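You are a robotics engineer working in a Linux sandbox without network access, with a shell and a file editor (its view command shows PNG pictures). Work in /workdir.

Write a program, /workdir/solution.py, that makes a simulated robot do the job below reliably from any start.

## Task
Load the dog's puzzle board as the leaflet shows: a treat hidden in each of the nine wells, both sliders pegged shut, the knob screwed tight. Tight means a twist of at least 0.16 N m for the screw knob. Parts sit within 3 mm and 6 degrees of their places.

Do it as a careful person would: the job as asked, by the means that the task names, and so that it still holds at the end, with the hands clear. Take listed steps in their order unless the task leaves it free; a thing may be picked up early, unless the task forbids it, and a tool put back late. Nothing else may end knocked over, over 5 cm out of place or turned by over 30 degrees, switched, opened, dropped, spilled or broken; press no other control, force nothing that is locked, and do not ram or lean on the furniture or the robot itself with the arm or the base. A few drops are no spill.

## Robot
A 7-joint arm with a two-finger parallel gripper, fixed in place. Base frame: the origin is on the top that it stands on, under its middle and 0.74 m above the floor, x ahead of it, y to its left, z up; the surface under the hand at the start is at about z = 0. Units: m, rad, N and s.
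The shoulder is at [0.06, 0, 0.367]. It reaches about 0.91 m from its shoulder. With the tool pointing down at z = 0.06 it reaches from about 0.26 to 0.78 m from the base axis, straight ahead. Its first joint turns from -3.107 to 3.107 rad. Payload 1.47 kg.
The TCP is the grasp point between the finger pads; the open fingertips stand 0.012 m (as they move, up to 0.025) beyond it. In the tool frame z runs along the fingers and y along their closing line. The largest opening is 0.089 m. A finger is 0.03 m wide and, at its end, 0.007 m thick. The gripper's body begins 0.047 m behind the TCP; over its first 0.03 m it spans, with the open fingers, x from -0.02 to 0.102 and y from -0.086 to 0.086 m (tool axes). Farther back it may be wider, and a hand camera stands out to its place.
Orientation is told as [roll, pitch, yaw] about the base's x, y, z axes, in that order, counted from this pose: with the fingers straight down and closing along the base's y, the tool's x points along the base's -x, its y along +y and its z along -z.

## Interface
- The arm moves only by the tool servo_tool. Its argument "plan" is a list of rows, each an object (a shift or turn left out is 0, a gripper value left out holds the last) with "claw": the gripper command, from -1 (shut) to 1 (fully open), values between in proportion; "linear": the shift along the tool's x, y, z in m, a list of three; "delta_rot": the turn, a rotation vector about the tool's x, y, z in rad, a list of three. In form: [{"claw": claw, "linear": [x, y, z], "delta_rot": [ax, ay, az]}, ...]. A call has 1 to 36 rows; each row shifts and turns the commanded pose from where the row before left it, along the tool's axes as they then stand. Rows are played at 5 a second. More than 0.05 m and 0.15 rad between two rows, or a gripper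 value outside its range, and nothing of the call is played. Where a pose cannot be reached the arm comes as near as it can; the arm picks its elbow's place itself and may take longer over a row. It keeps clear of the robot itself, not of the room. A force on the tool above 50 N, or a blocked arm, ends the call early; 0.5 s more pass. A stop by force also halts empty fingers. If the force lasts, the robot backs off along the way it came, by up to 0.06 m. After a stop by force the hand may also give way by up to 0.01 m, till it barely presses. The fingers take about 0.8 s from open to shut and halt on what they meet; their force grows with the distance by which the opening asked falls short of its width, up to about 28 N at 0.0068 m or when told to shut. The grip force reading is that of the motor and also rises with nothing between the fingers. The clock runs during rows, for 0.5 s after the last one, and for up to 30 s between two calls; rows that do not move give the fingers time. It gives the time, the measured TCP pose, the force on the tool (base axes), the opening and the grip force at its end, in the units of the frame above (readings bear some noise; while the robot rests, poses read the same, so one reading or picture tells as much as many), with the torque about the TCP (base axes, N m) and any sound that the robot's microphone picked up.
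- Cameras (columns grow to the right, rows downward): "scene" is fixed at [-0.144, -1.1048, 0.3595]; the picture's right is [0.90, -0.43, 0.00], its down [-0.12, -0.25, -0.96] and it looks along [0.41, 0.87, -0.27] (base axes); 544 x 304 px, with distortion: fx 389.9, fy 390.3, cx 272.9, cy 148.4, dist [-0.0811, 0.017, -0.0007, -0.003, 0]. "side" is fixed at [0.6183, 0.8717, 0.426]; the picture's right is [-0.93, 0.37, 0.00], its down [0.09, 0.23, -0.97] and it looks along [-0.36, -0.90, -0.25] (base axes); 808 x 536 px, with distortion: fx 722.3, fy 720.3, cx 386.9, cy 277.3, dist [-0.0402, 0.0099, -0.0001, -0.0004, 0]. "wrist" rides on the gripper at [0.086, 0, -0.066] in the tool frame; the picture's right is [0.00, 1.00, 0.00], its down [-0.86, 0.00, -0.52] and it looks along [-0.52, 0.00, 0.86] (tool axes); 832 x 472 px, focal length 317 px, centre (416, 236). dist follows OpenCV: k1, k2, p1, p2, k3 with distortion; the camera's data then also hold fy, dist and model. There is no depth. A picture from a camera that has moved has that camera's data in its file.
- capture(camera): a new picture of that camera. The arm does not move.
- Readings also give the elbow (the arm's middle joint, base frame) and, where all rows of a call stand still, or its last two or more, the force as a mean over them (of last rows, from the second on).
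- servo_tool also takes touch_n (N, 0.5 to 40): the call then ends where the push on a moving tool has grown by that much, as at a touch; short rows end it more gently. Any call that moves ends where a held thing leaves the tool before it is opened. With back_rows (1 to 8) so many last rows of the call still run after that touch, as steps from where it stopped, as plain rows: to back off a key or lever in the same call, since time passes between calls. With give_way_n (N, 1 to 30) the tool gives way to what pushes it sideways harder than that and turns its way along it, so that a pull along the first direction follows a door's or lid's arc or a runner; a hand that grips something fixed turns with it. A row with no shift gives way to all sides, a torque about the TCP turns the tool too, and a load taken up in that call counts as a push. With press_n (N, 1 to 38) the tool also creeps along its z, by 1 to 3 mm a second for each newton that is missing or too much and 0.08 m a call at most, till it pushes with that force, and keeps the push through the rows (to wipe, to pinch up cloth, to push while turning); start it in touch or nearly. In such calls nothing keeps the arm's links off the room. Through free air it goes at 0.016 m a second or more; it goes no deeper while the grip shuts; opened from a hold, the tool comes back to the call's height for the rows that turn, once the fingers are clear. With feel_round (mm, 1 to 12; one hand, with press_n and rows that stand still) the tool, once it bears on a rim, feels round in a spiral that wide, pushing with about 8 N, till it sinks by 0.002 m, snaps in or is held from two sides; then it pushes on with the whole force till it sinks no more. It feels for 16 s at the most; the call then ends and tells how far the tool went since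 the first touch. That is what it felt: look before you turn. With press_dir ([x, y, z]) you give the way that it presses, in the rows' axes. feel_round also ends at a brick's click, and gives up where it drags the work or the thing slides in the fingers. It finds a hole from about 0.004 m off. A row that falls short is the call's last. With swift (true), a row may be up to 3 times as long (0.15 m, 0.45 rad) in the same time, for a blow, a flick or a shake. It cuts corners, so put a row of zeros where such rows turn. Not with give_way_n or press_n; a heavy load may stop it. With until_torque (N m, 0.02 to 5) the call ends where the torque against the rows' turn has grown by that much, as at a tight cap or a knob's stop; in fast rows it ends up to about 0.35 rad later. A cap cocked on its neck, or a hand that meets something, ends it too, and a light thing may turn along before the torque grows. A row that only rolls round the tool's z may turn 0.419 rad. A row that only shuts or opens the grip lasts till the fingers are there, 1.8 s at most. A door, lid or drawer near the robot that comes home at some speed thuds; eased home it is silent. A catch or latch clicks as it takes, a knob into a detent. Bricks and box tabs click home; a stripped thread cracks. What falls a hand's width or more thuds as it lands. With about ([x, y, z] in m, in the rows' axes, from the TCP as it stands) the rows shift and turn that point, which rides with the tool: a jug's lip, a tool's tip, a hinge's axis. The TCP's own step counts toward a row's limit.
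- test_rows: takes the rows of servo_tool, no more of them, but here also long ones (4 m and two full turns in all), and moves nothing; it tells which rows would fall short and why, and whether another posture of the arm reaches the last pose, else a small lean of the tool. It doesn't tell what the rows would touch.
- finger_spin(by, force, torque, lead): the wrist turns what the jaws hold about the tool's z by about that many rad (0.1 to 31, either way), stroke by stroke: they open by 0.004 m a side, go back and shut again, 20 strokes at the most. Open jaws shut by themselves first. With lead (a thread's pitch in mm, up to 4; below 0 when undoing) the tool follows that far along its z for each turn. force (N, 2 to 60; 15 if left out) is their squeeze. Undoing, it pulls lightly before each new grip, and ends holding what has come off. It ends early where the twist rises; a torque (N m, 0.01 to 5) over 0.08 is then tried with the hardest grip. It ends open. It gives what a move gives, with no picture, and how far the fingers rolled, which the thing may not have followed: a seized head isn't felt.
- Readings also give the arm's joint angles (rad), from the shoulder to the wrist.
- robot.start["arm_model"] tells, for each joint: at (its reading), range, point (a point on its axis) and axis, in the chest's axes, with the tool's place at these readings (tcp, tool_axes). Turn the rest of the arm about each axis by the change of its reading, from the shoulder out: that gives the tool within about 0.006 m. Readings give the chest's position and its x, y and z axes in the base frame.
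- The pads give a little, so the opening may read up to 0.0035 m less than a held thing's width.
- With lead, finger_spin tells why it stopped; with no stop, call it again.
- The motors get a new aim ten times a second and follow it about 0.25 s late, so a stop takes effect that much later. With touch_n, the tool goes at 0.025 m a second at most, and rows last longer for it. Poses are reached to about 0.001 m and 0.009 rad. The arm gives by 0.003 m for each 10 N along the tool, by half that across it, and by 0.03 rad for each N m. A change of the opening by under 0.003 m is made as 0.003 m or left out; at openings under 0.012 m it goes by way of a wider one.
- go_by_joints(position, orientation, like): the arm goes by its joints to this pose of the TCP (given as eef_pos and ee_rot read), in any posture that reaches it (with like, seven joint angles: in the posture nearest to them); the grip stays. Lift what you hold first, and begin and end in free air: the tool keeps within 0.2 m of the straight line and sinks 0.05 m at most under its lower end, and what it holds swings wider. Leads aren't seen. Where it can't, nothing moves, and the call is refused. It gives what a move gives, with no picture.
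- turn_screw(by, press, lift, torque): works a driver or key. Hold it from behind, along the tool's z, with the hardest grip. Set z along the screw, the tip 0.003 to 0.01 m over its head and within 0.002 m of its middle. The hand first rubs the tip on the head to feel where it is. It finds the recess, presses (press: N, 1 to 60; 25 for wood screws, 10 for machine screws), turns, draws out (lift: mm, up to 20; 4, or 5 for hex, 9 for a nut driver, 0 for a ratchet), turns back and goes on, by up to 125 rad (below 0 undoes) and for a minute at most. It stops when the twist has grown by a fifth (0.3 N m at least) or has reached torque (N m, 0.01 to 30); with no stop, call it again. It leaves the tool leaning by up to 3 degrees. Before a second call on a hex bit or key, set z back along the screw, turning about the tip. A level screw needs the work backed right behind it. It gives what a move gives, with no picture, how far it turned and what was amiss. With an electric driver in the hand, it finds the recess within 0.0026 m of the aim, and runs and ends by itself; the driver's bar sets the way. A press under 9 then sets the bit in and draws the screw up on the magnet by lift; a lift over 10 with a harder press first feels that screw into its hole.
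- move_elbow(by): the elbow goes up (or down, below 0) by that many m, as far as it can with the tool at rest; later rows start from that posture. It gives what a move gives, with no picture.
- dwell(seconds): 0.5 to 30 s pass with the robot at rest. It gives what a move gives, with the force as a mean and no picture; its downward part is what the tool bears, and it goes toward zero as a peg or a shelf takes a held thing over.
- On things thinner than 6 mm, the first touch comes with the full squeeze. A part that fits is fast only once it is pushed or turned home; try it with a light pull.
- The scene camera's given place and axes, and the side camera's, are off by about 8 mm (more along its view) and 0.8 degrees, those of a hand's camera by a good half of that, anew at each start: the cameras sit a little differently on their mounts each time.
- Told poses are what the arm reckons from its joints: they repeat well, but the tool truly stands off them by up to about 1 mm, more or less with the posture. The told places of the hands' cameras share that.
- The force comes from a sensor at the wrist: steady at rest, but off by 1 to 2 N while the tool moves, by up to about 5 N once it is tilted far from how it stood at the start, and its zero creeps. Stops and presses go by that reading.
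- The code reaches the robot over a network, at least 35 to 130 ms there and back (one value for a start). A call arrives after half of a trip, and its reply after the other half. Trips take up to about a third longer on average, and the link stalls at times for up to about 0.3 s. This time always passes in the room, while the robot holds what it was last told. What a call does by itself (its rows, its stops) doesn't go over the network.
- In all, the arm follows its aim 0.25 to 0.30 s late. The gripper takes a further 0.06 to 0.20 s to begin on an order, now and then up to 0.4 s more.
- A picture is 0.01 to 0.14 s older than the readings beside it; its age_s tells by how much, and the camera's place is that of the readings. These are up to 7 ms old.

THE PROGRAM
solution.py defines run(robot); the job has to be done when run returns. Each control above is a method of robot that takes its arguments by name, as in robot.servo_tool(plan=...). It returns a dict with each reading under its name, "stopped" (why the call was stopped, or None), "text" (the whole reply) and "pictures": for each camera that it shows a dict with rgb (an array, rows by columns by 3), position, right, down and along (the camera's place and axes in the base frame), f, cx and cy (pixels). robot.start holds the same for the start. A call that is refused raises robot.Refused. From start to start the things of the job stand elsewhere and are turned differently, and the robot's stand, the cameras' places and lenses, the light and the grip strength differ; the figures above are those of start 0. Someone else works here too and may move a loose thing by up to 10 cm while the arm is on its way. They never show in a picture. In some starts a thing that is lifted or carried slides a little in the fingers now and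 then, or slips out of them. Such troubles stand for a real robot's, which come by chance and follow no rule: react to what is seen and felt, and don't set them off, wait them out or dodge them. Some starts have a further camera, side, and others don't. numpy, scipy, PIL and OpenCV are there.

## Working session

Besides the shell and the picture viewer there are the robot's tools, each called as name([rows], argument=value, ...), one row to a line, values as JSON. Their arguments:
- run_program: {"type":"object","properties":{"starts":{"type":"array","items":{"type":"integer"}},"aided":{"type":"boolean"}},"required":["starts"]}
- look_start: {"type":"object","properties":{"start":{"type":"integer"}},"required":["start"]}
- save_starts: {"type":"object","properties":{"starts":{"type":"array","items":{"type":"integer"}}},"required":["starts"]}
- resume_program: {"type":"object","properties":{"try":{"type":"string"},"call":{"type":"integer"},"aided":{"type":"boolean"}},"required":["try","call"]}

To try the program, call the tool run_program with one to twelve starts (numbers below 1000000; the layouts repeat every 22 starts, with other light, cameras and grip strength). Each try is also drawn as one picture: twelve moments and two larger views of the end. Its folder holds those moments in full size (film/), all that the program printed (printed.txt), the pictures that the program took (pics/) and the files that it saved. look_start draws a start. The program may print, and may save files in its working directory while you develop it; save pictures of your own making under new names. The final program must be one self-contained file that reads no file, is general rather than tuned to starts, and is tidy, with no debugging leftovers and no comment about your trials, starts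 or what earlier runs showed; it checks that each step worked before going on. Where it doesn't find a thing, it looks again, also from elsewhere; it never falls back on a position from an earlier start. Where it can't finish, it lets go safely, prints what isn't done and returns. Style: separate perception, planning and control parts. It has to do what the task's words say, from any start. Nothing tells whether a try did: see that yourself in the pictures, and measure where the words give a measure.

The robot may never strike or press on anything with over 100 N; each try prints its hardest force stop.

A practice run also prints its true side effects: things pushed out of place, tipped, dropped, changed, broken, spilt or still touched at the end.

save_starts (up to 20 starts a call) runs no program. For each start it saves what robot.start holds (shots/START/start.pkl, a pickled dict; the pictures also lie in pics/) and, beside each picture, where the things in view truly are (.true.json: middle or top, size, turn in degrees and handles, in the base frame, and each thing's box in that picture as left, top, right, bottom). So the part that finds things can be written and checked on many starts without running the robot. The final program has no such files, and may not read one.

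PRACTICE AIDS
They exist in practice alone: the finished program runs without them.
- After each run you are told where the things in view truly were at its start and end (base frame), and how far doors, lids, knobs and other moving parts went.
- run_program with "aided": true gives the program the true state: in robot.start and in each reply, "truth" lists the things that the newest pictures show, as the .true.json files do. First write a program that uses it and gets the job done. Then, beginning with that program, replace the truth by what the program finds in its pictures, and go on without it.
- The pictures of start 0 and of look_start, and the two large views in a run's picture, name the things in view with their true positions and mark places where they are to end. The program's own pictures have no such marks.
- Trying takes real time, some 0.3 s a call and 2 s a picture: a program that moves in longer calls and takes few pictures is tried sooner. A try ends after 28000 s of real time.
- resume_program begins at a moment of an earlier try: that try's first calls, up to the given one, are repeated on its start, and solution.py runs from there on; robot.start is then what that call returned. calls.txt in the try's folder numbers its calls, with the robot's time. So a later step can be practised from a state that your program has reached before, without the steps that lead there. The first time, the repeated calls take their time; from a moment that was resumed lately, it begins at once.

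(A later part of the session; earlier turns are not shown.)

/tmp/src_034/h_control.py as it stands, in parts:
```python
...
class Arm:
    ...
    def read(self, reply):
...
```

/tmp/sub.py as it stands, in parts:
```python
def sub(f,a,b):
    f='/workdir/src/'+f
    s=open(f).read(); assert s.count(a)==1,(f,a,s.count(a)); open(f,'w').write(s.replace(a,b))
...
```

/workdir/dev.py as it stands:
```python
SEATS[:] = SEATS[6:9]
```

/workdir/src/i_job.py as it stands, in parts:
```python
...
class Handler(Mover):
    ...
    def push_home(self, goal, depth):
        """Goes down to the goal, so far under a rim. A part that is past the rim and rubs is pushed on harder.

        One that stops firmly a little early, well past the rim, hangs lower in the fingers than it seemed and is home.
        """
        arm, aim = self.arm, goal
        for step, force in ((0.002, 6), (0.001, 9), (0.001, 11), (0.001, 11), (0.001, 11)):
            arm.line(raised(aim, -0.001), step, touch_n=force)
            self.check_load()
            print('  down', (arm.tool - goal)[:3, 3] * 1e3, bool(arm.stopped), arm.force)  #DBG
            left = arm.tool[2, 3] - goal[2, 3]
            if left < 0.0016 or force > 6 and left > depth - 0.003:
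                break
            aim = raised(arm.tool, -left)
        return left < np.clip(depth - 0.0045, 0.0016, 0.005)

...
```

```bash
cd /workdir; cat src/g_plan.py
```

```text
# =============================================================================
# Planning: reach, clearance, viewpoints and routes
# =============================================================================

MAX_SWIVEL = 2.5
OVER_PARTS = 0.056  # above this, a way is clear even of parts that weren't seen or have been moved
LINK_RADIUS = 0.06
STROKE_STEPS = 6  # of HEADINGS, in one stroke on the knob


def hand_pose(position, heading, lean=0.0, roll=0.0):
    """The tool pointing down with its camera toward heading; a lean above zero swings the fingers that way."""
    return shift(*position) @ turn(z=heading) @ turn(x=np.pi + roll) @ turn(y=lean)


def hand_angles(poses):
    """The heading, lean and roll of hand_pose."""
    return (np.arctan2(poses[..., 0, 1], -poses[..., 1, 1]), np.arctan2(poses[..., 2, 0], -poses[..., 2, 2]),
            -np.arcsin(np.clip(poses[..., 2, 1], -1, 1)))


def polar(positions):
    """Distance and direction from the arm's first axis."""
    dx, dy = positions[..., 0] - SHOULDER[0], positions[..., 1] - SHOULDER[1]
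    return np.hypot(dx, dy), np.arctan2(dy, dx)


def from_polar(radius, azimuth, z):
    return np.array([SHOULDER[0] + radius * np.cos(azimuth), SHOULDER[1] + radius * np.sin(azimuth), z])


def swivel(poses):
    """How far the last joint is turned from the middle of its range, where the camera looks toward the robot."""
    return wrap(hand_angles(poses)[0] - polar(poses[..., :3, 3])[1])


def raised(pose, by):
    return shift(z=by) @ pose


def arm_chain(poses):
    """The wrist's two points and the elbow for each tool pose, with the elbow up."""
    axis = poses[:, :3, 2]
    flange = poses[:, :3, 3] - 0.2467 * axis
    outward = unit((flange - SHOULDER) * (1, 1, 0))
    wrist = flange - 0.076 * unit(outward - axis * (outward * axis).sum(1, keepdims=True))
    span = np.linalg.norm(wrist - SHOULDER, axis=1, keepdims=True)
    along = np.clip((0.298 ** 2 - 0.351 ** 2 + span ** 2) / (2 * span), -0.298, 0.298)
    toward = unit(wrist - SHOULDER)
    elbow = SHOULDER + toward * along + np.cross(toward, np.cross(UP, outward)) * np.sqrt(0.298 ** 2 - along ** 2)
    return flange, wrist, elbow


def reach_strain(poses):
    """0 where the arm stands easily, rising to 1 where it is about fully folded or stretched."""
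    span = np.linalg.norm(arm_chain(poses)[1] - SHOULDER, axis=1)
    return np.maximum(0, np.maximum((0.150 - span) / 0.047, (span - 0.612) / 0.032))


def wrist_bend(poses):
    """The angle of the sixth joint. Near zero, the arm has to swing its elbow far to turn the hand a little."""
    flange, wrist, elbow = arm_chain(poses)
    outward = unit((flange - SHOULDER) * (1, 1, 0))
    forearm, hand = (np.arctan2((way * outward).sum(1), -way[:, 2]) for way in (wrist - elbow, poses[:, :3, 2]))
    return forearm - 0.2225 - hand


def hand_balls(opening):
    """The hand as balls (x, y, z, radius) in the tool frame; the fingers' corners are bare points."""
    inner, tip = opening / 2, tip_reach(opening)
    balls = [(0.09, 0, -0.074, 0.025), (0.06, 0, -0.105, 0.014), (-0.043, 0, -0.105, 0.029),
             (0, 0, -0.068, 0.025), (0, 0, -0.15, 0.047), (0, 0, -0.2, 0.05)]
    for s in (-1, 1):
        for x in np.linspace(-0.015, 0.015, 5):
            balls += [(x, s * (inner + y), tip - z, 0) for y, z in ((0, 0), (0.007, 0), (0.0105, 0.014), (0.0105, 0.026))]
        balls += [(x, s * (inner + 0.011), tip - 0.044, 0.013) for x in (-0.008, 0.008)]
        balls += [(0, s * (inner + 0.028), tip - 0.074, 0.018), (0, s * 0.035, -0.068, 0.025),
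                  (0, s * 0.022, -0.105, 0.04)]
    return np.array(balls, float)


def is_tall(obstacle):
    """Whether the arm's links may meet it."""
    return obstacle.top > 0.15 and obstacle is not ROBOT_COLUMN


def clearances(poses, balls, obstacles):
    """For each obstacle and tool pose, the gap to the nearest part of the hand, its load or the forearm."""
    flange, wrist, elbow = arm_chain(poses)
    links = np.stack([flange, wrist] + [wrist + (elbow - wrist) * s for s in (0.2, 0.4, 0.6, 0.8, 1)], axis=1)
    hand = balls[:, :3] @ poses[:, :3, :3].transpose(0, 2, 1) + poses[:, None, :3, 3]
    gaps = []
    for obstacle in obstacles:
        nearest = (obstacle.distance(hand) - balls[:, 3]).min(1)
        if is_tall(obstacle):
            nearest = np.minimum(nearest, obstacle.distance(links).min(1) - LINK_RADIUS)
        gaps.append(nearest)
    return np.array(gaps)


def near(obstacles, poses, within=0.2):
    """Leaves out the low obstacles that are far from all these tool poses."""
    return [o for o in obstacles if o.top > 0.09 or o.distance(poses[:, :3, 3]).min() < within]


def pose_cost(poses, balls, obstacles, least_gap):
    """How awkward each tool pose is; infinite where it is out of reach or too near to something."""
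    gaps = clearances(poses, balls, near(obstacles, poses))
    strain = reach_strain(poses)
    turned = np.abs(swivel(poses))
    sideways = np.abs((np.cross(unit((poses[:, :3, 3] - SHOULDER) * (1, 1, 0)), poses[:, :3, 2]))[:, 2])
    cost = 3 * np.exp(-np.maximum(gaps, 0) / 0.004).max(0) + 2 * strain + 0.15 * turned ** 2 + 6 * sideways ** 2
    cost += 15 * np.clip(0.2 - wrist_bend(poses), 0, 0.3)
    return np.where((gaps.min(0) > least_gap) & (strain < 1) & (turned < MAX_SWIVEL), cost, np.inf)


def viewpoints(target, distance, balls, obstacles, wish):
    """Tool poses whose camera is aimed at the target, the best first. wish adds a cost to each pose."""
    poses, costs = [], []
    for heading, lean in itertools.product(HEADINGS, (-0.3, -0.15, 0.0, 0.2, 0.4, 0.55)):
        pose = hand_pose((0, 0, 0), heading, lean)
        pose = shift(*(target - apply(pose @ CAMERA_MOUNT, (0, 0, distance)))) @ pose
        poses.append(pose)
        costs.append(1.0 * (0.3 - lean) ** 2 + wish(pose))
    costs = costs + pose_cost(np.array(poses), balls, obstacles, 0.02)
    return [poses[i] for i in np.argsort(costs) if np.isfinite(costs[i])]


def even_shares(rows):
    return np.linspace(0, 1, max(1, int(np.ceil(rows))) + 1)[1:]


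def gentle_shares(rows):
    """The share of a way that is done after each row, with half steps at the start and the stop."""
    shares = even_shares(rows)
    return shares if rows < 0.4 else np.r_[shares - shares[0] / 2, 1.0]


def straight(start, goal, step=0.04, spin=0.12, shares=gentle_shares):
    """Poses along a straight line, one for each row."""
    way, change = goal[:3, 3] - start[:3, 3], rotvec(inverse(start) @ goal)
    return [shift(*(way * s)) @ start @ turn(*(change * s)) for s in shares(max(norm(way) / step, norm(change) / spin))]


def sweep(start, goal, bow, timing, upright):
    """Poses from start to goal. bow 0 is a straight line, 1 an arc about the robot, more a wider one.

    timing is the stretch of the way in which the hand turns; upright has it point straight down in the middle of that.
    """
    (r0, a0), (r1, a1) = polar(start[:3, 3]), polar(goal[:3, 3])
    first, last = (np.r_[swivel(p), hand_angles(p)[1:]] for p in (start, goal))

    def at(s):
        line = start[:3, 3] + (goal[:3, 3] - start[:3, 3]) * s
        arc = from_polar(r0 + (r1 - r0) * s + 0.3 * max(bow - 1, 0) * s * (1 - s), a0 + (a1 - a0) * s, line[2])
        position = arc if bow else line
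        share = np.interp(s, timing, (0, 1))
        turned, lean, roll = first + (last - first) * share
        kept = np.interp(share, (0, 0.3, 0.7, 1), (1, 0, 0, 1)) if upright else 1
        return hand_pose(position, polar(position)[1] + turned, lean * kept, roll * kept)

    fine = np.linspace(0, 1, 21)
    probes = [at(s) for s in fine]
    steps = [inverse(a) @ b for a, b in zip(probes, probes[1:])]
    effort = np.r_[0, np.cumsum([max(norm(d[:3, 3]) / 0.042, norm(rotvec(d)) / 0.13, 1e-6) for d in steps])]
    return [at(s) for s in np.interp(gentle_shares(effort[-1]) * effort[-1], effort, fine)]


def routes(start, goal, balls, obstacles):
    """Clear ways between two tool poses as lists of row poses; roomy ones first, and of those the low and short."""
    ends = np.array([start, goal])
    room = clearances(ends, balls, obstacles).min(1) - 0.0015
    easy = max(0.3, reach_strain(ends).max() + 0.1)
    low, high = sorted(ends[:, 2, 3])
    heights = [low, high] + [high + more for more in (0.02, 0.04, 0.07, 0.11, 0.17, 0.25) if high + more < 0.46]
    hang = max(end[2, 3] - (apply(end, balls[:, :3])[:, 2] - balls[:, 3]).min() for end in ends)
    heights.sort(key=lambda height: height - hang < OVER_PARTS)
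    swivels_leaning = np.ptp(swivel(ends)) > 1.0 and np.abs(hand_angles(ends)[1]).max() > 0.42
    manners = list(itertools.product((True, False)[not swivels_leaning:], (0, 1, 2), ((0, 1), (0, 0.4), (0.6, 1))))

    def clear(poses, strain, margin):
        poses = np.array(poses)
        poses = np.concatenate([poses, (poses[1:] + poses[:-1]) / 2])
        gaps = clearances(poses, balls, obstacles).min(1)
        return reach_strain(poses).max() <= strain and (gaps > np.minimum(margin, room)).all()

    def lifted(pose, height, limits):
        rise = max(0, height - pose[2, 3])
        tops = (raised(pose, rise), pose @ shift(z=rise / pose[2, 2]))
        return next((top for top in tops if clear([pose] + straight(pose, top, 0.02), *limits)), None)

    for limits, height in itertools.product(((easy, 0.014), (1.0, 0.014), (1.0, 0.005)), heights):
        a, b = (lifted(end, height, limits) for end in ends)
        if a is None or b is None:
            continue
        for upright, bow, timing in manners:
            way = (straight(start, a) if height > start[2, 3] else []) + sweep(a, b, bow, timing, upright)
            way += straight(b, goal) if height > goal[2, 3] else []
            if clear([start] + way, *limits):
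                yield way


def stroke(start, press):
    """Poses that turn the knob on by one stroke, following its thread down and pressing by that much more."""
    angles = np.linspace(0, STROKE_STEPS * HEADINGS[1], 31)[1:]
    depths = THREAD_PITCH * angles / (2 * np.pi) + press * np.minimum(1, angles / 0.2)
    return [start @ shift(z=depth) @ turn(z=angle) for angle, depth in zip(angles, depths)]


def probes(seat, radius):
    """Small shifts and turns of a part with which to feel for its opening, the likeliest first."""
    offsets = np.vstack([np.zeros((1, 3)), ring(radius, 0, 6)[[0, 3, 1, 4, 2, 5]]])
    return [flat_pose(*offset, yaw * seat.keyed) for offset, yaw in zip(offsets, itertools.cycle((0, 0.012, -0.012)))]


# =============================================================================
# Planning: the arm's posture
# =============================================================================

ELBOW_SWING = -0.1  # the third joint's angle at which the folded arm keeps best clear of itself
JOINT_MARGINS = np.array([0.2, 0.2, 0.2, 0.05, 0.2, 0.2, 0.2])
TOO_AWKWARD = 8.0  # about that of a joint at its limit or a link at an obstacle
LOOKAHEAD = 3  # rows


class Joints:
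    """The arm's joints, from the robot's own model of them. A posture is a set of their angles."""

    def __init__(self, start):
        model, chest = start["arm_model"], np.array(start["chest position"])
        self.at, self.limits = np.array(model["at"]), np.array(model["range"]).T
        self.points, self.axes = model["point"] + chest, unit(np.array(model["axis"]))
        self.tool = shift(*(model["tcp"] + chest))
        self.tool[:3, :3] = Rotation.from_matrix(np.transpose(model["tool_axes"])).as_matrix()

    def forward(self, posture):
        """The tool's pose, and for each joint a point on its axis and that axis."""
        turns = Rotation.from_rotvec(self.axes * (posture - self.at)[:, None]).as_matrix()
        frames = np.tile(np.eye(4), (len(turns), 1, 1))
        frames[:, :3, :3], frames[:, :3, 3] = turns, self.points - np.einsum("jab,jb->ja", turns, self.points)
        frames = np.array(list(itertools.accumulate(frames, np.matmul)))
        points, axes = (np.einsum("jab,jb->ja", frames[:, :3, :3], local) for local in (self.points, self.axes))
        return frames[-1] @ self.tool, points + frames[:, :3, 3], axes

    def miss(self, posture, goal):
        """The shift and turn that the tool lacks to a pose, and the Jacobian."""
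        pose, points, axes = self.forward(posture)
        lack = np.r_[(goal - pose)[:3, 3], cv2.Rodrigues(goal[:3, :3] @ pose[:3, :3].T)[0][:, 0]]
        return lack, np.vstack([np.cross(axes, pose[:3, 3] - points).T, axes.T])

    def track(self, posture, poses):
        """The postures in which the servo gets to these poses: it moves the joints as little as it can."""
        for pose in poses:
            for _ in range(20):
                lack, jac = self.miss(posture, pose)
                step = jac.T @ np.linalg.solve(jac @ jac.T + 1e-5 * np.eye(6), lack)
                posture = posture + step * min(1, 0.06 / (np.abs(step).max() + 1e-9))
                if norm(step) < 0.01:
                    break
            yield posture

    def swing(self, posture, side):
        """Postures, step by step, in which the elbow swings to one side while the tool stays put."""
        place, way = self.forward(posture)[0], side * np.eye(len(posture))[2]
        for _ in range(30):
            idle = np.linalg.svd(self.miss(posture, place)[1])[2][-1]
            way = idle * np.sign(idle @ way)
            posture = next(self.track(posture + 0.15 * way, [place]))
            yield posture

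    def wander(self, first, last):
        """How far the fingers stray while the joints go evenly between two postures with the same tool pose."""
        lack = self.miss((first + last) / 2, self.forward(first)[0])[0]
        return norm(lack[:3]) + 0.08 * norm(lack[3:])

    def easiest(self, pose):
        """The posture for a tool pose that has the elbow up and the wrist unwound."""
        rough = np.array([polar(pose[:3, 3])[1], -0.3, 0.0, 2.2, 0.0, 1.0, -swivel(pose)])
        return list(self.track(rough, [pose] * 3))[-1]

    def between(self, first, last):
        """The tool's poses while the joints go evenly from one posture to another."""
        return [self.forward(posture)[0] for posture in np.linspace(first, last, 16)]

    def awkwardness(self, posture, obstacles):
        """0 with the elbow up; it grows toward the joints' limits, the robot's body, tall obstacles and a flipped wrist."""
        _, points, axes = self.forward(posture)
        links = np.vstack([points[1:3].mean(0), points[2:4], points[4] - np.outer((0, 0.11, 0.23, 0.34), axes[4])])
        free = min((o.distance(links).min() for o in obstacles if is_tall(o)), default=1.0) - LINK_RADIUS
        room = np.r_[np.minimum(posture - self.limits[0], self.limits[1] - posture) / JOINT_MARGINS, free / 0.04]
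        crossed = max(0, posture[2] - 0.3) * np.clip((posture[3] - 2.75) / 0.2, 0, 1)
        flipped = np.clip(max(abs(posture[4]) - 1.6, min(abs(posture[4]) - 1.0, -posture[5] - 0.2)) / 0.6, 0, 1)
        return (posture[2] - ELBOW_SWING) ** 2 + 6 * (np.maximum(0, 1 - room) ** 2).sum() + 40 * crossed ** 2 + 9 * flipped ** 2

    def best_swing(self, posture, ahead, obstacles):
        """The postures through which to swing the elbow so that it stands easiest here and at the poses ahead."""
        def worst(start):
            return max(self.awkwardness(p, obstacles) for p in [start, *self.track(start, ahead)])

        best, least = [], worst(posture) - 0.05
        limit = max(TOO_AWKWARD, self.awkwardness(posture, obstacles) + 0.5)
        for side in (1, -1) if least > 0 else ():
            path = []
            for step in self.swing(posture, side):
                path, cost = path + [step], self.awkwardness(step, obstacles)
                if cost > limit:
                    break
                if cost < least and worst(step) < least:
                    best, least = path, worst(step)
        return best

    def leg(self, posture, way, obstacles):
        """As much of a way as goes without a new swing: its last posture, its length and its worst awkwardness."""
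        costs = []
        for step in self.track(posture, way):
            cost = self.awkwardness(step, obstacles)
            if len(costs) >= LOOKAHEAD and cost > max(costs[:LOOKAHEAD]) + 0.3:
                break
            posture, costs = step, costs + [cost]
        return posture, len(costs), max(costs)

    def rehearse(self, posture, way, obstacles):
        """The worst awkwardness on a way, if the elbow is swung anew before each leg of it."""
        worst = 0.0
        while way:
            posture = [posture, *self.best_swing(posture, way[:LOOKAHEAD], obstacles)][-1]
            posture, length, cost = self.leg(posture, way, obstacles)
            way, worst = way[length:], max(worst, cost)
        return worst


# =============================================================================
# Planning: grips
# =============================================================================

LEANS = (0.0, -0.15, 0.15, -0.3, 0.3, -0.45, 0.45, -0.55, 0.6)
LEAN_LIMITS = (-0.53, 1.05)
JAW_PLAY = 0.014
HOVER = 0.045
DIP, DIP_LEAN, DIP_PLAY = 0.003, 0.4, 0.004  # how deep a treat is set into a snug well, the hand's lean, how far it opens


@dataclass(eq=False)
class Grip:
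    """How to take a thing: the tool's pose on it, its width there, and the way back from there."""
    thing: Thing
    pose: np.ndarray
    width: float
    back: np.ndarray
    cost: float

    def tool(self, off=0.0):
        return shift(*(self.back * off)) @ self.thing.pose @ self.pose

    def has_room(self, obstacles):
        way = np.array([self.tool(off) for off in np.linspace(0, HOVER, 4)])
        return clearances(way, hand_balls(self.width + JAW_PLAY), obstacles).min() > 0

    def fits_round(self):
        """Whether the open fingers get to the grip without meeting another portion of the thing itself."""
        opening = self.width + JAW_PLAY
        faces = cuboid((-0.015, 0, 0.015), (-opening / 2, opening / 2), tip_reach(opening) - np.arange(0, 0.07, 0.004))
        points = np.vstack([apply(self.tool(off), faces) for off in np.linspace(0, HOVER, 8)])
        return min(body.at(self.thing.pose).distance(points).min() for body in self.thing.kind.bodies) > 0.001


def grip_pose(kind, lean):
    """The tool's pose in the frame of a part that it holds, with the camera toward x; None if too little is held."""
    tips = max(kind.tips, kind.lowest_tip + 0.015 * abs(np.sin(lean)))
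    middle = (tips + kind.height) / 2
    if kind.height - tips < 0.005:
        return None
    return hand_pose((0, 0, middle), 0, lean) @ shift(z=(middle - tips) / np.cos(lean))


def dipping_pose(lean):
    """The same for a treat held by the low corners of leaning fingers, which fit into the recess round a snug well."""
    return hand_pose((0, 0, 0.0095), 0, lean) @ shift(x=np.copysign(0.0063, lean))


def dips_in(seat, grip, width):
    """Whether the fingers, in this grip, can set a treat down in its snug well and open there."""
    backs = cuboid(np.linspace(-0.015, 0.015, 16), ((width + DIP_PLAY) / 2 + 0.007,), tip_reach(width) - np.arange(7) * 0.002)
    return seat.snug and CarvedBoard(np.eye(4)).distance(apply(seat.entry(seat.rim - DIP) @ grip, backs)).min() > 0


def grip_headings(kind):
    """For each width of a part, the indices into HEADINGS that close on it, with how far askew they are."""
    if len(kind.widths) == 1:
        return [(kind.widths[0], [(step, 0) for step in range(24)])]
    askew = (0, -1, 1) if kind is TREAT else (0,)
    return [(width, [((step + a) % 24, a) for step in (first, first + 12) for a in askew])
            for first, width in zip((0, 6), kind.widths) if width]


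def squared(kind, grip):
    """A grip as it is once the closing jaws have turned the part square to them."""
    return grip if len(kind.widths) == 1 else turn(z=-wrap(np.arctan2(grip[1, 1], grip[0, 1]), np.pi / 2)) @ grip


def load_balls(kind, held):
    """A held part as points in the tool's frame."""
    points = []
    for body in kind.bodies:
        xs, ys = (np.linspace(-h, h, int(h / 0.005) + 2) for h in (body.half_x, body.half_y))
        grid = cuboid(xs, ys, (body.bottom, body.top))
        if body.corner:
            grid[:, :2] *= np.minimum(1, body.corner / (np.linalg.norm(grid[:, :2], axis=1, keepdims=True) + 1e-9))
        points.append(apply(held, grid))
    return np.pad(np.vstack(points), ((0, 0), (0, 1)))


def release_height(seat, board, grip, width):
    """How low a part can be brought before the fingers would touch the board."""
    tool = board @ seat.entry(seat.floor) @ grip
    lifts = np.arange(0, 0.045, 0.0005)
    gaps = clearances(np.array([raised(tool, z) for z in lifts]), hand_balls(width + 0.008),
                      [body.at(board) for body in [BOARD_SLAB] + RAILS]).min(0)
    return seat.floor + lifts[np.argmax(gaps > 0.0014)]


def taking_costs(poses, width, obstacles):
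    """For both ways back, straight up and along the tool: each tool pose's cost of gripping there, and that way."""
    balls = hand_balls(width + JAW_PLAY)
    there = pose_cost(poses, balls, obstacles, 0.001)
    backs = np.stack([np.tile(UP, (len(poses), 1)), -poses[:, :3, 2]])
    if not np.isfinite(there).any():
        return np.stack([there, there]), backs
    upward, axial = (pose_cost(hover, balls, obstacles, 0.004) for hover in (raised(poses, HOVER), poses @ shift(z=-HOVER)))
    return np.stack([np.maximum(there, upward), np.maximum(there, axial) + 0.5]), backs


def giving_costs(seat, board, grip, width, obstacles):
    """The cost of bringing a part into its seat, for each of HEADINGS as the part's turn there."""
    grips = np.array([turn(z=heading) @ grip for heading in HEADINGS])
    balls, z = hand_balls(width + 0.008), seat.floor
    if dips_in(seat, grip, width):
        z, obstacles = seat.rim - DIP, [o for o in obstacles if o.top > BOARD_TOP]
    elif seat.kind is TREAT:
        z = RAIL_TOP + 0.002 - apply(grip, balls[:, :3])[:, 2].min()
    places = [shift(seat.x, seat.y + dy, z) for dy in {0.0, seat.slide}]
    costs = np.max([pose_cost(raised(board @ place @ grips, up), balls, obstacles, least_gap)
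                    for place in places for up, least_gap in ((0, 0.001), (HOVER, 0.004))], axis=0)
    if seat.kind is KNOB:
        return np.max([np.roll(costs, step) for step in range(STROKE_STEPS + 1)], axis=0)
    return costs + (3 * grips[:, 1, 1] ** 2 if seat.slide else 0)


def grips_for(thing, seat, board, obstacles):
    """The grips that bring a thing to its seat without a new one, the best first.

    The knob is taken along its axis. A treat drops farther from a leaning hand, so that leans little if the seat allows.
    """
    kind, found, within_reach = thing.kind, [], False
    choices = [(dipping_pose(lean), -1.2) for lean in (-DIP_LEAN, DIP_LEAN) if seat.snug]
    choices += [(grip_pose(kind, lean), abs(lean)) for lean in (LEANS[:1] if kind is KNOB else LEANS)]
    for tips, price in choices:
        if kind is TREAT and price > 0.3 and within_reach:
            break
        for width, headings in grip_headings(kind) if tips is not None else ():
            grip = tips @ shift(z=-tip_reach(width))
            poses = np.array([turn(z=HEADINGS[step]) @ grip for step, _ in headings])
            costs, ways = taking_costs(thing.pose @ poses, width, obstacles)
            taking, backs = costs.min(0), ways[costs.argmin(0), range(len(poses))]
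            if np.isfinite(taking).any() or kind is TREAT and not within_reach:
                giving = giving_costs(seat, board, grip, width, obstacles)
                within_reach |= price >= 0 and giving.min() < 6
                for (step, askew), pose, cost, back in zip(headings, poses, taking, backs):
                    cost += min(giving[(step + more) % 24] for more in seat.turns())
                    found.append(Grip(thing, pose, width, back, cost + 2.5 * price + 5 * width + 3 * abs(askew)))
    return sorted((grip for grip in found if np.isfinite(grip.cost)), key=lambda grip: grip.cost)


def best_turn(seat, board, held, width, obstacles):
    """The turn of a held part in its seat that suits the arm best, or None."""
    costs = giving_costs(seat, board, inverse(held), width, obstacles)
    best = min(seat.turns(), key=lambda step: costs[step])
    return HEADINGS[best] if np.isfinite(costs[best]) else None


def standing_lean(kind, lean):
    """For a part held at this lean: the tool's lean that stands it upright, else on its side, and a cost."""
    options = [(np.inf, 0.0)]
    for rest, slack in ((0, kind.steady), (np.pi / 2, 0.3), (-np.pi / 2, 0.3)):
        wanted = wrap(lean - rest)
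        possible = float(np.clip(wanted, *LEAN_LIMITS))
        if abs(wanted - possible) <= slack:
            options.append((7 * abs(rest) + 4 * abs(wanted - possible) + abs(possible), possible))
    return min(options)[::-1]


def standing_pose(kind, held):
    """The tool's pose, camera toward x, that sets a held part down at the origin."""
    tool = hand_pose((0, 0, 0), 0, standing_lean(kind, hand_angles(inverse(held))[1])[0])
    corners = apply(tool @ held, kind.corners)
    return shift(*-corners[:, :2].mean(0), -corners[:, 2].min()) @ tool


def pinch_grips(kind, width, pinches):
    """Tool poses all round these pinches in a part's x-z plane, and what each is worth for setting it upright."""
    pads = itertools.product((0, -0.005, 0.005, -0.01, 0.01, -0.0125, 0.0125), (0.009, 0.005, 0.0025))
    choices = list(itertools.product(HEADINGS - np.pi, pinches, pads))
    poses = np.array([hand_pose((u, 0, z), 0, lean) @ shift(x, 0, depth - tip_reach(width)) for lean, (u, z), (x, depth) in choices])
    lean, u, z, x, depth = np.array([(lean, *pinch, *pad) for lean, pinch, pad in choices]).T
    prices = np.array([standing_lean(kind, angle)[1] for angle in lean]) + 20 * abs(u) + 100 * abs(x) + 0.004 / depth
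    prices += 150 * (z - 0.009) * (kind is TREAT) - 60 * z * np.cos(lean) * (kind is BLOCK)
    return poses[np.isfinite(prices)], prices[np.isfinite(prices)]


def regrips_for(thing, obstacles):
    """Grips on a thing that lies anyhow or in a corner, to set it down elsewhere and more upright; the best first."""
    kind, found = thing.kind, []
    holds = [(width, headings, kind.pinches, 0) for width, headings in grip_headings(kind)]
    if kind.base:
        holds.append((kind.base[0], [(step, 0) for step in range(0, 24, 6 if kind.period else 1)], kind.base[1], 3))
    for width, headings, pinches, extra in holds:
        grips, prices = pinch_grips(kind, width, pinches)
        for step, askew in headings:
            poses = turn(z=HEADINGS[step]) @ grips
            _, lean, roll = hand_angles(thing.pose @ poses)
            keep = (np.abs(roll) < 0.6) & (lean > LEAN_LIMITS[0] - 0.1) & (lean < LEAN_LIMITS[1] + 0.1)
            for costs, backs in zip(*taking_costs(thing.pose @ poses[keep], width, obstacles)) if keep.any() else ():
                costs = costs + (prices + np.abs(lean) + 4 * np.abs(roll))[keep] + 3 * abs(askew) + extra
                found += [Grip(thing, *grip) for grip in zip(poses[keep], itertools.repeat(width), backs, costs)]

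    def can_stand(grip):
        tool = standing_pose(kind, inverse(grip.pose))
        return clearances(tool[None], hand_balls(grip.width + 0.01), [TABLE]).min() > 0.001

    ranked = sorted((grip for grip in found if np.isfinite(grip.cost)), key=lambda grip: grip.cost)
    return list(itertools.islice((grip for grip in ranked if grip.fits_round() and can_stand(grip)), 40))


def resting_places(points, tool, current, balls, obstacles):
    """Tool poses that set a part down on one of these points, the easiest first. tool does so at the origin.

    The place has to be one where the hand can take the part again from straight above.
    """
    swivels = (0, -0.8, 0.8, -1.6, 1.6, -2.3, 2.3)
    poses = np.array([flat_pose(*point, polar(point)[1] + more) @ tool for point in points for more in swivels])
    radius, azimuth = polar(np.repeat(points, len(swivels), axis=0))
    costs = pose_cost(raised(poses, 0.02), balls, obstacles, 0.012) + np.linalg.norm(poses[:, :3, 3] - current[:3, 3], axis=1)
    costs += 3 * np.abs(radius - 0.45) + 60 * np.maximum(0, np.abs(radius - 0.45) - 0.15) + np.maximum(0, np.abs(azimuth) - 1.8)
    return [poses[i] for i in np.argsort(costs) if np.isfinite(costs[i])]
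```

```bash
cd /workdir; cat > /tmp/p1.py <<'E'
exec(open('/tmp/sub.py').read())
sub('src/i_job.py', """        arm, aim = self.arm, goal
""", """        arm, aim, enough = self.arm, goal, min(0.0016, depth / 4)
""")
sub('src/i_job.py', "if left < 0.0016 or force > 6", "if left < enough or force > 6")
sub('src/i_job.py', "np.clip(depth - 0.0045, 0.0016, 0.005)", "np.clip(depth - 0.0045, enough, 0.005)")
sub('src/g_plan.py', """    The knob is taken along its axis. A treat drops farther from a leaning hand, so that leans little if the seat allows.
""", """    The knob is taken along its axis. A treat for a snug well is best held so that it can be set into that;
    any other drops farther from a leaning hand, so that leans little if the seat allows.
""")
E
python3 /tmp/p1.py; : > dev.py; cat src/a_math.py src/c_view.py src/h_control.py
```

```text
"""Loads the dog's treat puzzle in the order that its leaflet shows.

Parts of this file: geometry, models, perception, planning, control, the job.
Poses are 4 x 4 matrices in the base frame; units are m, rad and N.
"""
import contextlib
import itertools
from collections import Counter
from dataclasses import dataclass, replace

import cv2
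import numpy as np
from scipy.ndimage import map_coordinates
from scipy.spatial.transform import Rotation


class Setback(Exception):
    """A step went wrong in a way that another attempt may mend."""


# =============================================================================
# Geometry
# =============================================================================

UP = np.array([0.0, 0.0, 1.0])
HEADINGS = np.arange(24) * np.pi / 12


def shift(x=0.0, y=0.0, z=0.0):
    pose = np.eye(4)
    pose[:3, 3] = x, y, z
    return pose


def turn(x=0.0, y=0.0, z=0.0):
    pose = np.eye(4)
    pose[:3, :3] = cv2.Rodrigues(np.array([x, y, z], float))[0]
    return pose


def flat_pose(x, y, z, yaw):
    return shift(x, y, z) @ turn(z=yaw)


def motion(x):
    """A pose from three shifts and a rotation vector."""
    return shift(*x[:3]) @ turn(*x[3:])


def inverse(pose):
    out = np.eye(4)
    out[:3, :3] = pose[:3, :3].T
    out[:3, 3] = -pose[:3, :3].T @ pose[:3, 3]
    return out


def apply(pose, points):
    return np.asarray(points) @ pose[:3, :3].T + pose[:3, 3]


def rotvec(pose):
    return Rotation.from_matrix(pose[:3, :3]).as_rotvec()


def yaw_of(pose):
    return float(np.arctan2(pose[1, 0], pose[0, 0]))


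def levelled(pose, z=0.0):
    return flat_pose(pose[0, 3], pose[1, 3], z, yaw_of(pose))


def tilt_of(pose):
    """The angle between the pose's z axis and straight up."""
    return float(np.arccos(np.clip(pose[2, 2], -1, 1)))


def wrap(angle, period=2 * np.pi):
    return (angle + period / 2) % period - period / 2


def norm(vector):
    return float(np.linalg.norm(vector))


def unit(vectors):
    return vectors / (np.linalg.norm(vectors, axis=-1, keepdims=True) + 1e-9)


def gap(a, b):
    """The level distance between two poses."""
    return norm(a[:2, 3] - b[:2, 3])


def ring(radius, z, count=36):
    angles = np.arange(count) * 2 * np.pi / count
    return np.c_[radius * np.cos(angles), radius * np.sin(angles), np.full(count, z)]


def lathe(*profile):
    """The corners of a convex turned body, from (radius, z) pairs."""
    return np.vstack([ring(radius, z) for radius, z in profile])


def cuboid(xs, ys, zs):
    return np.array(list(itertools.product(xs, ys, zs)), float)


def bevelled_box(half_x, half_y, height, bevel):
    """The corners of a box that stands on z = 0 and has its edges broken."""
    cuts = bevel * (1 - np.eye(3))
    return np.vstack([cuboid((cx - half_x, half_x - cx), (cy - half_y, half_y - cy), (cz, height - cz))
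                      for cx, cy, cz in cuts])


def box_distance(points, low, high):
    """Signed distance from points to a box with its edges along the axes."""
    out = np.maximum(np.asarray(low) - points, points - np.asarray(high))
    return np.linalg.norm(np.maximum(out, 0), axis=-1) + np.minimum(out.max(axis=-1), 0)


def robust_fit(residuals, start, scale, spread, rounds=4):
    """Gauss-Newton with Cauchy weights; spread is each unknown's prior deviation from zero."""
    x, spread = np.array(start, float), np.asarray(spread, float)
    for _ in range(rounds):
        r = residuals(x)
        jac = np.stack([(residuals(x + 1e-5 * e) - r) / 1e-5 for e in np.eye(len(x))], axis=1)
        weight = 1 / (1 + (r / scale) ** 2)
        normal = jac.T @ (jac * weight[:, None]) + np.diag(spread ** -2)
        x -= np.linalg.solve(normal, jac.T @ (weight * r) + x / spread ** 2)
    return x


# =============================================================================
# Perception: pictures
# =============================================================================

@dataclass
class Calibration:
    """How the hand's camera truly sits, from its told pose, if that is known; and the gains that undo the colour cast."""
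    mount: np.ndarray = None
    gains: tuple = (1.0, 1.0, 1.0)


class View:
    """A picture of the hand's camera, with the poses of the camera and the tool."""

    def __init__(self, picture, opening, calibration):
        self.rgb = np.ascontiguousarray(picture["rgb"])
        self.told = np.eye(4)
        axes = np.c_[picture["right"], picture["down"], picture["along"]]
        self.told[:3, :3] = Rotation.from_matrix(axes).as_matrix()
        self.told[:3, 3] = picture["position"]
        self.focal = np.array([picture["f"], picture.get("fy", picture["f"])], float)
        self.centre = np.array([picture["cx"], picture["cy"]], float) - 0.5
        self.shape = self.rgb.shape[:2]
        self.opening = opening
        self.tool = self.told @ inverse(CAMERA_MOUNT)
        self.correct(calibration)

    def correct(self, calibration):
        """Takes what is known of the camera into account. An overexposed channel is brighter than it reads."""
        self.calibrated, self.gains = calibration.mount is not None, np.array(calibration.gains)
        self.pose = self.told @ calibration.mount if self.calibrated else self.told
        overexposed = np.clip((self.rgb - 246.0) / 9, 0, 1)
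        balanced = self.rgb * (self.gains + 0.35 * overexposed * np.maximum(1 - self.gains, 0))
        self.smooth = cv2.GaussianBlur(balanced.astype(np.float32), (0, 0), 0.7)
        self.hue, self.sat, self.val = cv2.split(cv2.cvtColor(self.smooth, cv2.COLOR_RGB2HSV))
        self.fingers = self.silhouette([apply(self.tool, hull) for hull in finger_hulls(self.opening)],
                                       3 if self.calibrated else 14)
        self.masks = {}

    @property
    def eye(self):
        return self.pose[:3, 3]

    def project(self, points, pose=None):
        """Pixels of points; those behind the camera land far outside the picture."""
        pose = self.pose if pose is None else pose
        local = (points - pose[:3, 3]) @ pose[:3, :3]
        flat = local[..., :2] / np.maximum(local[..., 2:], 2e-3)
        return flat * self.focal + self.centre

    def on_plane(self, pixels, z):
        """Where the rays through pixels of the hand's camera meet a level plane."""
        flat = (np.asarray(pixels, float) - self.centre) / self.focal
        rays = np.concatenate([flat, np.ones_like(flat[..., :1])], -1) @ self.pose[:3, :3].T
        return self.eye + rays * ((z - self.eye[2]) / np.minimum(rays[..., 2:], -0.02))

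    def inside(self, pixels, margin=1):
        return ((pixels >= margin) & (pixels <= np.array(self.shape[::-1]) - 1 - margin)).all(-1)

    def lookup(self, image, pixels):
        index = np.clip(np.rint(pixels), 0, np.array(self.shape[::-1]) - 1).astype(int)
        return image[index[..., 1], index[..., 0]]

    def silhouette(self, hulls, grow=0):
        """The pixels that these convex bodies cover."""
        mask = np.zeros(self.shape, np.uint8)
        for corners in hulls:
            corners = self.front_part(corners)
            if len(corners):
                fill_hull(mask, self.project(corners))
        return grown(mask, grow)

    def front_part(self, corners):
        """The corners of what is left of a convex body once it is cut off just before the lens."""
        depths = (corners - self.eye) @ self.pose[:3, 2] - 0.02
        front = depths > 0
        shares = depths[front, None] / (depths[front, None] - depths[~front])
        cuts = corners[front, None] + (corners[~front] - corners[front, None]) * shares[..., None]
        return np.vstack([corners[front], cuts.reshape(-1, 3)])

    def stencil(self, hulls):
        """A silhouette cut to its own box, with the pixel of that box's first corner."""
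        pixels = [np.clip(self.project(corners), -300, 1200) for corners in hulls]
        low, high = np.floor(np.vstack(pixels).min(0)).astype(int), np.ceil(np.vstack(pixels).max(0)).astype(int)
        mask = np.zeros((high - low + 1)[::-1], np.uint8)
        for corners in pixels:
            fill_hull(mask, corners - low)
        return mask, low

    def tinted(self, hues, saturations, least_value=35):
        hue = wrap(self.hue - 100, 360) + 100
        return ((hue > hues[0]) & (hue < hues[1]) & (self.sat > saturations[0]) & (self.sat <= saturations[1])
                & (self.val > least_value))

    def outline(self, hulls, step=2.5):
        """Points on the outline of a union of convex bodies, with their outward normals in the picture."""
        polygons, found = [], []
        for corners in hulls:
            pixels = self.project(corners)
            order = cv2.convexHull(pixels.astype(np.float32), returnPoints=False)[:, 0]
            polygons.append((corners[order], pixels[order]))
        for corners, pixels in polygons:
            sides = np.roll(pixels, -1, 0) - pixels
            lengths = np.linalg.norm(sides, axis=1) + 1e-9
            ends = np.cumsum(lengths)
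            along = np.arange(step / 2, ends[-1], max(step, ends[-1] / 400))
            side = np.searchsorted(ends, along)
            share = 1 - (ends[side] - along) / lengths[side]
            points = corners[side] + (np.roll(corners, -1, 0) - corners)[side] * share[:, None]
            normals = np.c_[sides[:, 1], -sides[:, 0]][side] / lengths[side, None]
            keep = np.ones(len(points), bool)
            for _, other in polygons:
                if other is not pixels:
                    keep &= polygon_distance(self.project(points), other) > 2
            found.append((points[keep], normals[keep]))
        return np.vstack([f[0] for f in found]), np.vstack([f[1] for f in found])

    def profiles(self, image, pixels, normals, offsets):
        at = pixels[:, None] + normals[:, None] * offsets[None, :, None]
        return map_coordinates(image, [at[..., 1], at[..., 0]], order=1, mode="nearest")


def fill_hull(mask, pixels):
    corners = np.rint(np.clip(pixels, -2e4, 2e4) * 16).astype(np.int32)
    cv2.fillConvexPoly(mask, cv2.convexHull(corners), 1, shift=4)


def grown(mask, by):
    """A mask widened by so many pixels, or narrowed where that is below zero."""
    change = cv2.dilate if by >= 0 else cv2.erode
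    return change(mask.astype(np.uint8), np.ones((2 * abs(by) + 1,) * 2, np.uint8)) > 0


def crop(image, low, size):
    """The box of an image that begins at the pixel low, with zeros beyond the image's border."""
    move = np.array([[1.0, 0.0, -low[0]], [0.0, 1.0, -low[1]]])
    return cv2.warpAffine(image, move, (int(size[0]), int(size[1])), flags=cv2.INTER_NEAREST)


def polygon_distance(pixels, polygon):
    """About how far pixels lie outside a convex polygon (below zero: inside)."""
    sides = np.roll(polygon, -1, 0) - polygon
    normals = np.c_[sides[:, 1], -sides[:, 0]] / (np.linalg.norm(sides, axis=1)[:, None] + 1e-9)
    return (pixels @ normals.T - (polygon * normals).sum(1)).max(1)


def peak(strength, offsets, allowed=None):
    """For each row, the offset of its highest local maximum and the strength there."""
    left, mid, right = strength[:, :-2], strength[:, 1:-1], strength[:, 2:]
    height = np.where((mid >= left) & (mid > right), mid, 0)
    if allowed is not None:
        height = height * allowed[:, 1:-1]
    rows, best = np.arange(len(mid)), height.argmax(1)
    a, b, c = left[rows, best], mid[rows, best], right[rows, best]
    fraction = np.clip(0.5 * (a - c) / np.minimum(a - 2 * b + c, -1e-6), -0.5, 0.5)
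    return offsets[best + 1] + fraction * (offsets[1] - offsets[0]), height[rows, best]


@dataclass
class Edges:
    """Model points, the edges found for them in a view, and how many were looked for."""
    view: View
    points: np.ndarray
    pixels: np.ndarray
    normals: np.ndarray
    sought: int

    def residuals(self, pose, camera=None):
        return ((self.view.project(apply(pose, self.points), camera) - self.pixels) * self.normals).sum(1)

    def support(self, pose, within=1.0):
        return int((np.abs(self.residuals(pose)) < within).sum())


# =============================================================================
# Control: the arm, the jaws and the hand's camera
# =============================================================================

class Arm:
    """Turns poses into the robot's rows and keeps its latest readings."""

    def __init__(self, robot):
        self.robot = robot
        self.joints = Joints(robot.start)
        self.calibration = Calibration()
        self.bias = np.zeros(3)
        self.read(robot.start)

    def read(self, reply):
        self.reply = reply
        self.tool = shift(*(reply["eef_pos"] + self.bias))
        self.tool[:3, :3] = Rotation.from_euler("xyz", reply["ee_rot"]).as_matrix() @ np.diag([-1.0, 1.0, -1.0])
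        self.posture = np.array(reply["joint angles"], float)
        self.opening = reply["opening"]
        self.force = np.array(reply["contact_force"], float)
        self.stopped = reply["stopped"]

    def rows(self, poses):
        steps = [inverse(a) @ b for a, b in zip([self.tool] + poses, poses)]
        return [{"linear": step[:3, 3].tolist(), "delta_rot": rotvec(step).tolist()} for step in steps]

    def can_follow(self, poses):
        stride = int(np.ceil(len(poses) / 36))
        return "every row is in reach" in self.robot.test_rows(plan=self.rows(poses[::-stride][::-1]))["text"]

    def follow(self, poses, opening=None, **options):
        """Plays the poses as rows. Tells whether the tool got to the last one unhindered."""
        poses = [pose for a, b in zip([self.tool] + poses, poses) for pose in straight(a, b, 0.047, 0.143, even_shares)]
        for first in range(0, len(poses), 36):
            part = poses[first:first + 36]
            plan = self.rows(part)
            if opening is not None:
                plan[0]["claw"] = float(np.clip(2 * opening / FULL_OPENING - 1, -1, 1))
            self.read(self.robot.servo_tool(plan=plan, **options))
            error = inverse(part[-1]) @ self.tool
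            if self.stopped or norm(error[:3, 3]) > 0.007 or norm(rotvec(error)) > 0.03:
                return False
        return True

    def line(self, goal, step=0.04, **options):
        return self.follow(straight(self.tool, goal, step), **options)

    def settle(self, goal):
        """Goes to a nearby pose and takes out what the joints' play leaves over."""
        self.line(goal, 0.02)
        for _ in range(2):
            if gap(goal, self.tool) > 0.0005:
                self.follow([goal])

    def jaws(self, opening):
        self.follow([self.tool], opening)

    def twist(self, poses, torque):
        """Turns what the jaws hold. Tells whether the torque rose by that much."""
        self.follow(poses, touch_n=15, until_torque=torque)
        return "torque grew" in (self.stopped or "")

    def go_by_joints(self, goal, like):
        angles = Rotation.from_matrix(goal[:3, :3] @ np.diag([-1.0, 1.0, -1.0])).as_euler("xyz")
        self.read(self.robot.go_by_joints(position=goal[:3, 3].tolist(), orientation=angles.tolist(), like=list(like)))

    def swing_elbow(self, postures, leeway):
        """Goes through postures that have the tool where it is, in hops in which it strays no farther than leeway."""
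        place = self.tool
        while postures:
            hop = max(1, len(list(itertools.takewhile(lambda p: self.joints.wander(self.posture, p) < leeway, postures))))
            if not self.hop(place, postures[hop - 1]):
                return
            postures = postures[hop:]

    def hop(self, goal, posture):
        """Goes by the joints, if the robot will. Tells whether it got there."""
        try:
            self.go_by_joints(goal, posture.tolist())
        except self.robot.Refused:
            return False
        return not self.stopped

    def change_posture(self, goal):
        """Goes to the goal by the joints, ending with the elbow up and the last joint near its middle."""
        self.go_by_joints(goal, self.joints.easiest(goal).tolist())

    def look(self):
        """A picture of the hand's camera; the camera's pose is the steadier reading of the tool's, too."""
        reply = self.robot.capture(camera="wrist")
        self.opening = reply.get("opening", self.opening)
        view = View(reply["pictures"]["wrist"], self.opening, self.calibration)
        self.bias = view.tool[:3, 3] - self.reply["eef_pos"]
        self.tool = view.tool
        return viewTraceback (most recent call last):
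  File "/tmp/p1.py", line 2, in <module>
    sub('src/i_job.py', """        arm, aim = self.arm, goal
    ~~~^^^^^^^^^^^^^^^^^^^^^^^^^^^^^^^^^^^^^^^^^^^^^^^^^^^^^
    """, """        arm, aim, enough = self.arm, goal, min(0.0016, depth / 4)
    ^^^^^^^^^^^^^^^^^^^^^^^^^^^^^^^^^^^^^^^^^^^^^^^^^^^^^^^^^^^^^^^^^^^^^^^^^
    """)
    ^^^^
  File "<string>", line 3, in sub
FileNotFoundError: [Errno 2] No such file or directory: '/workdir/src/src/i_job.py'
```

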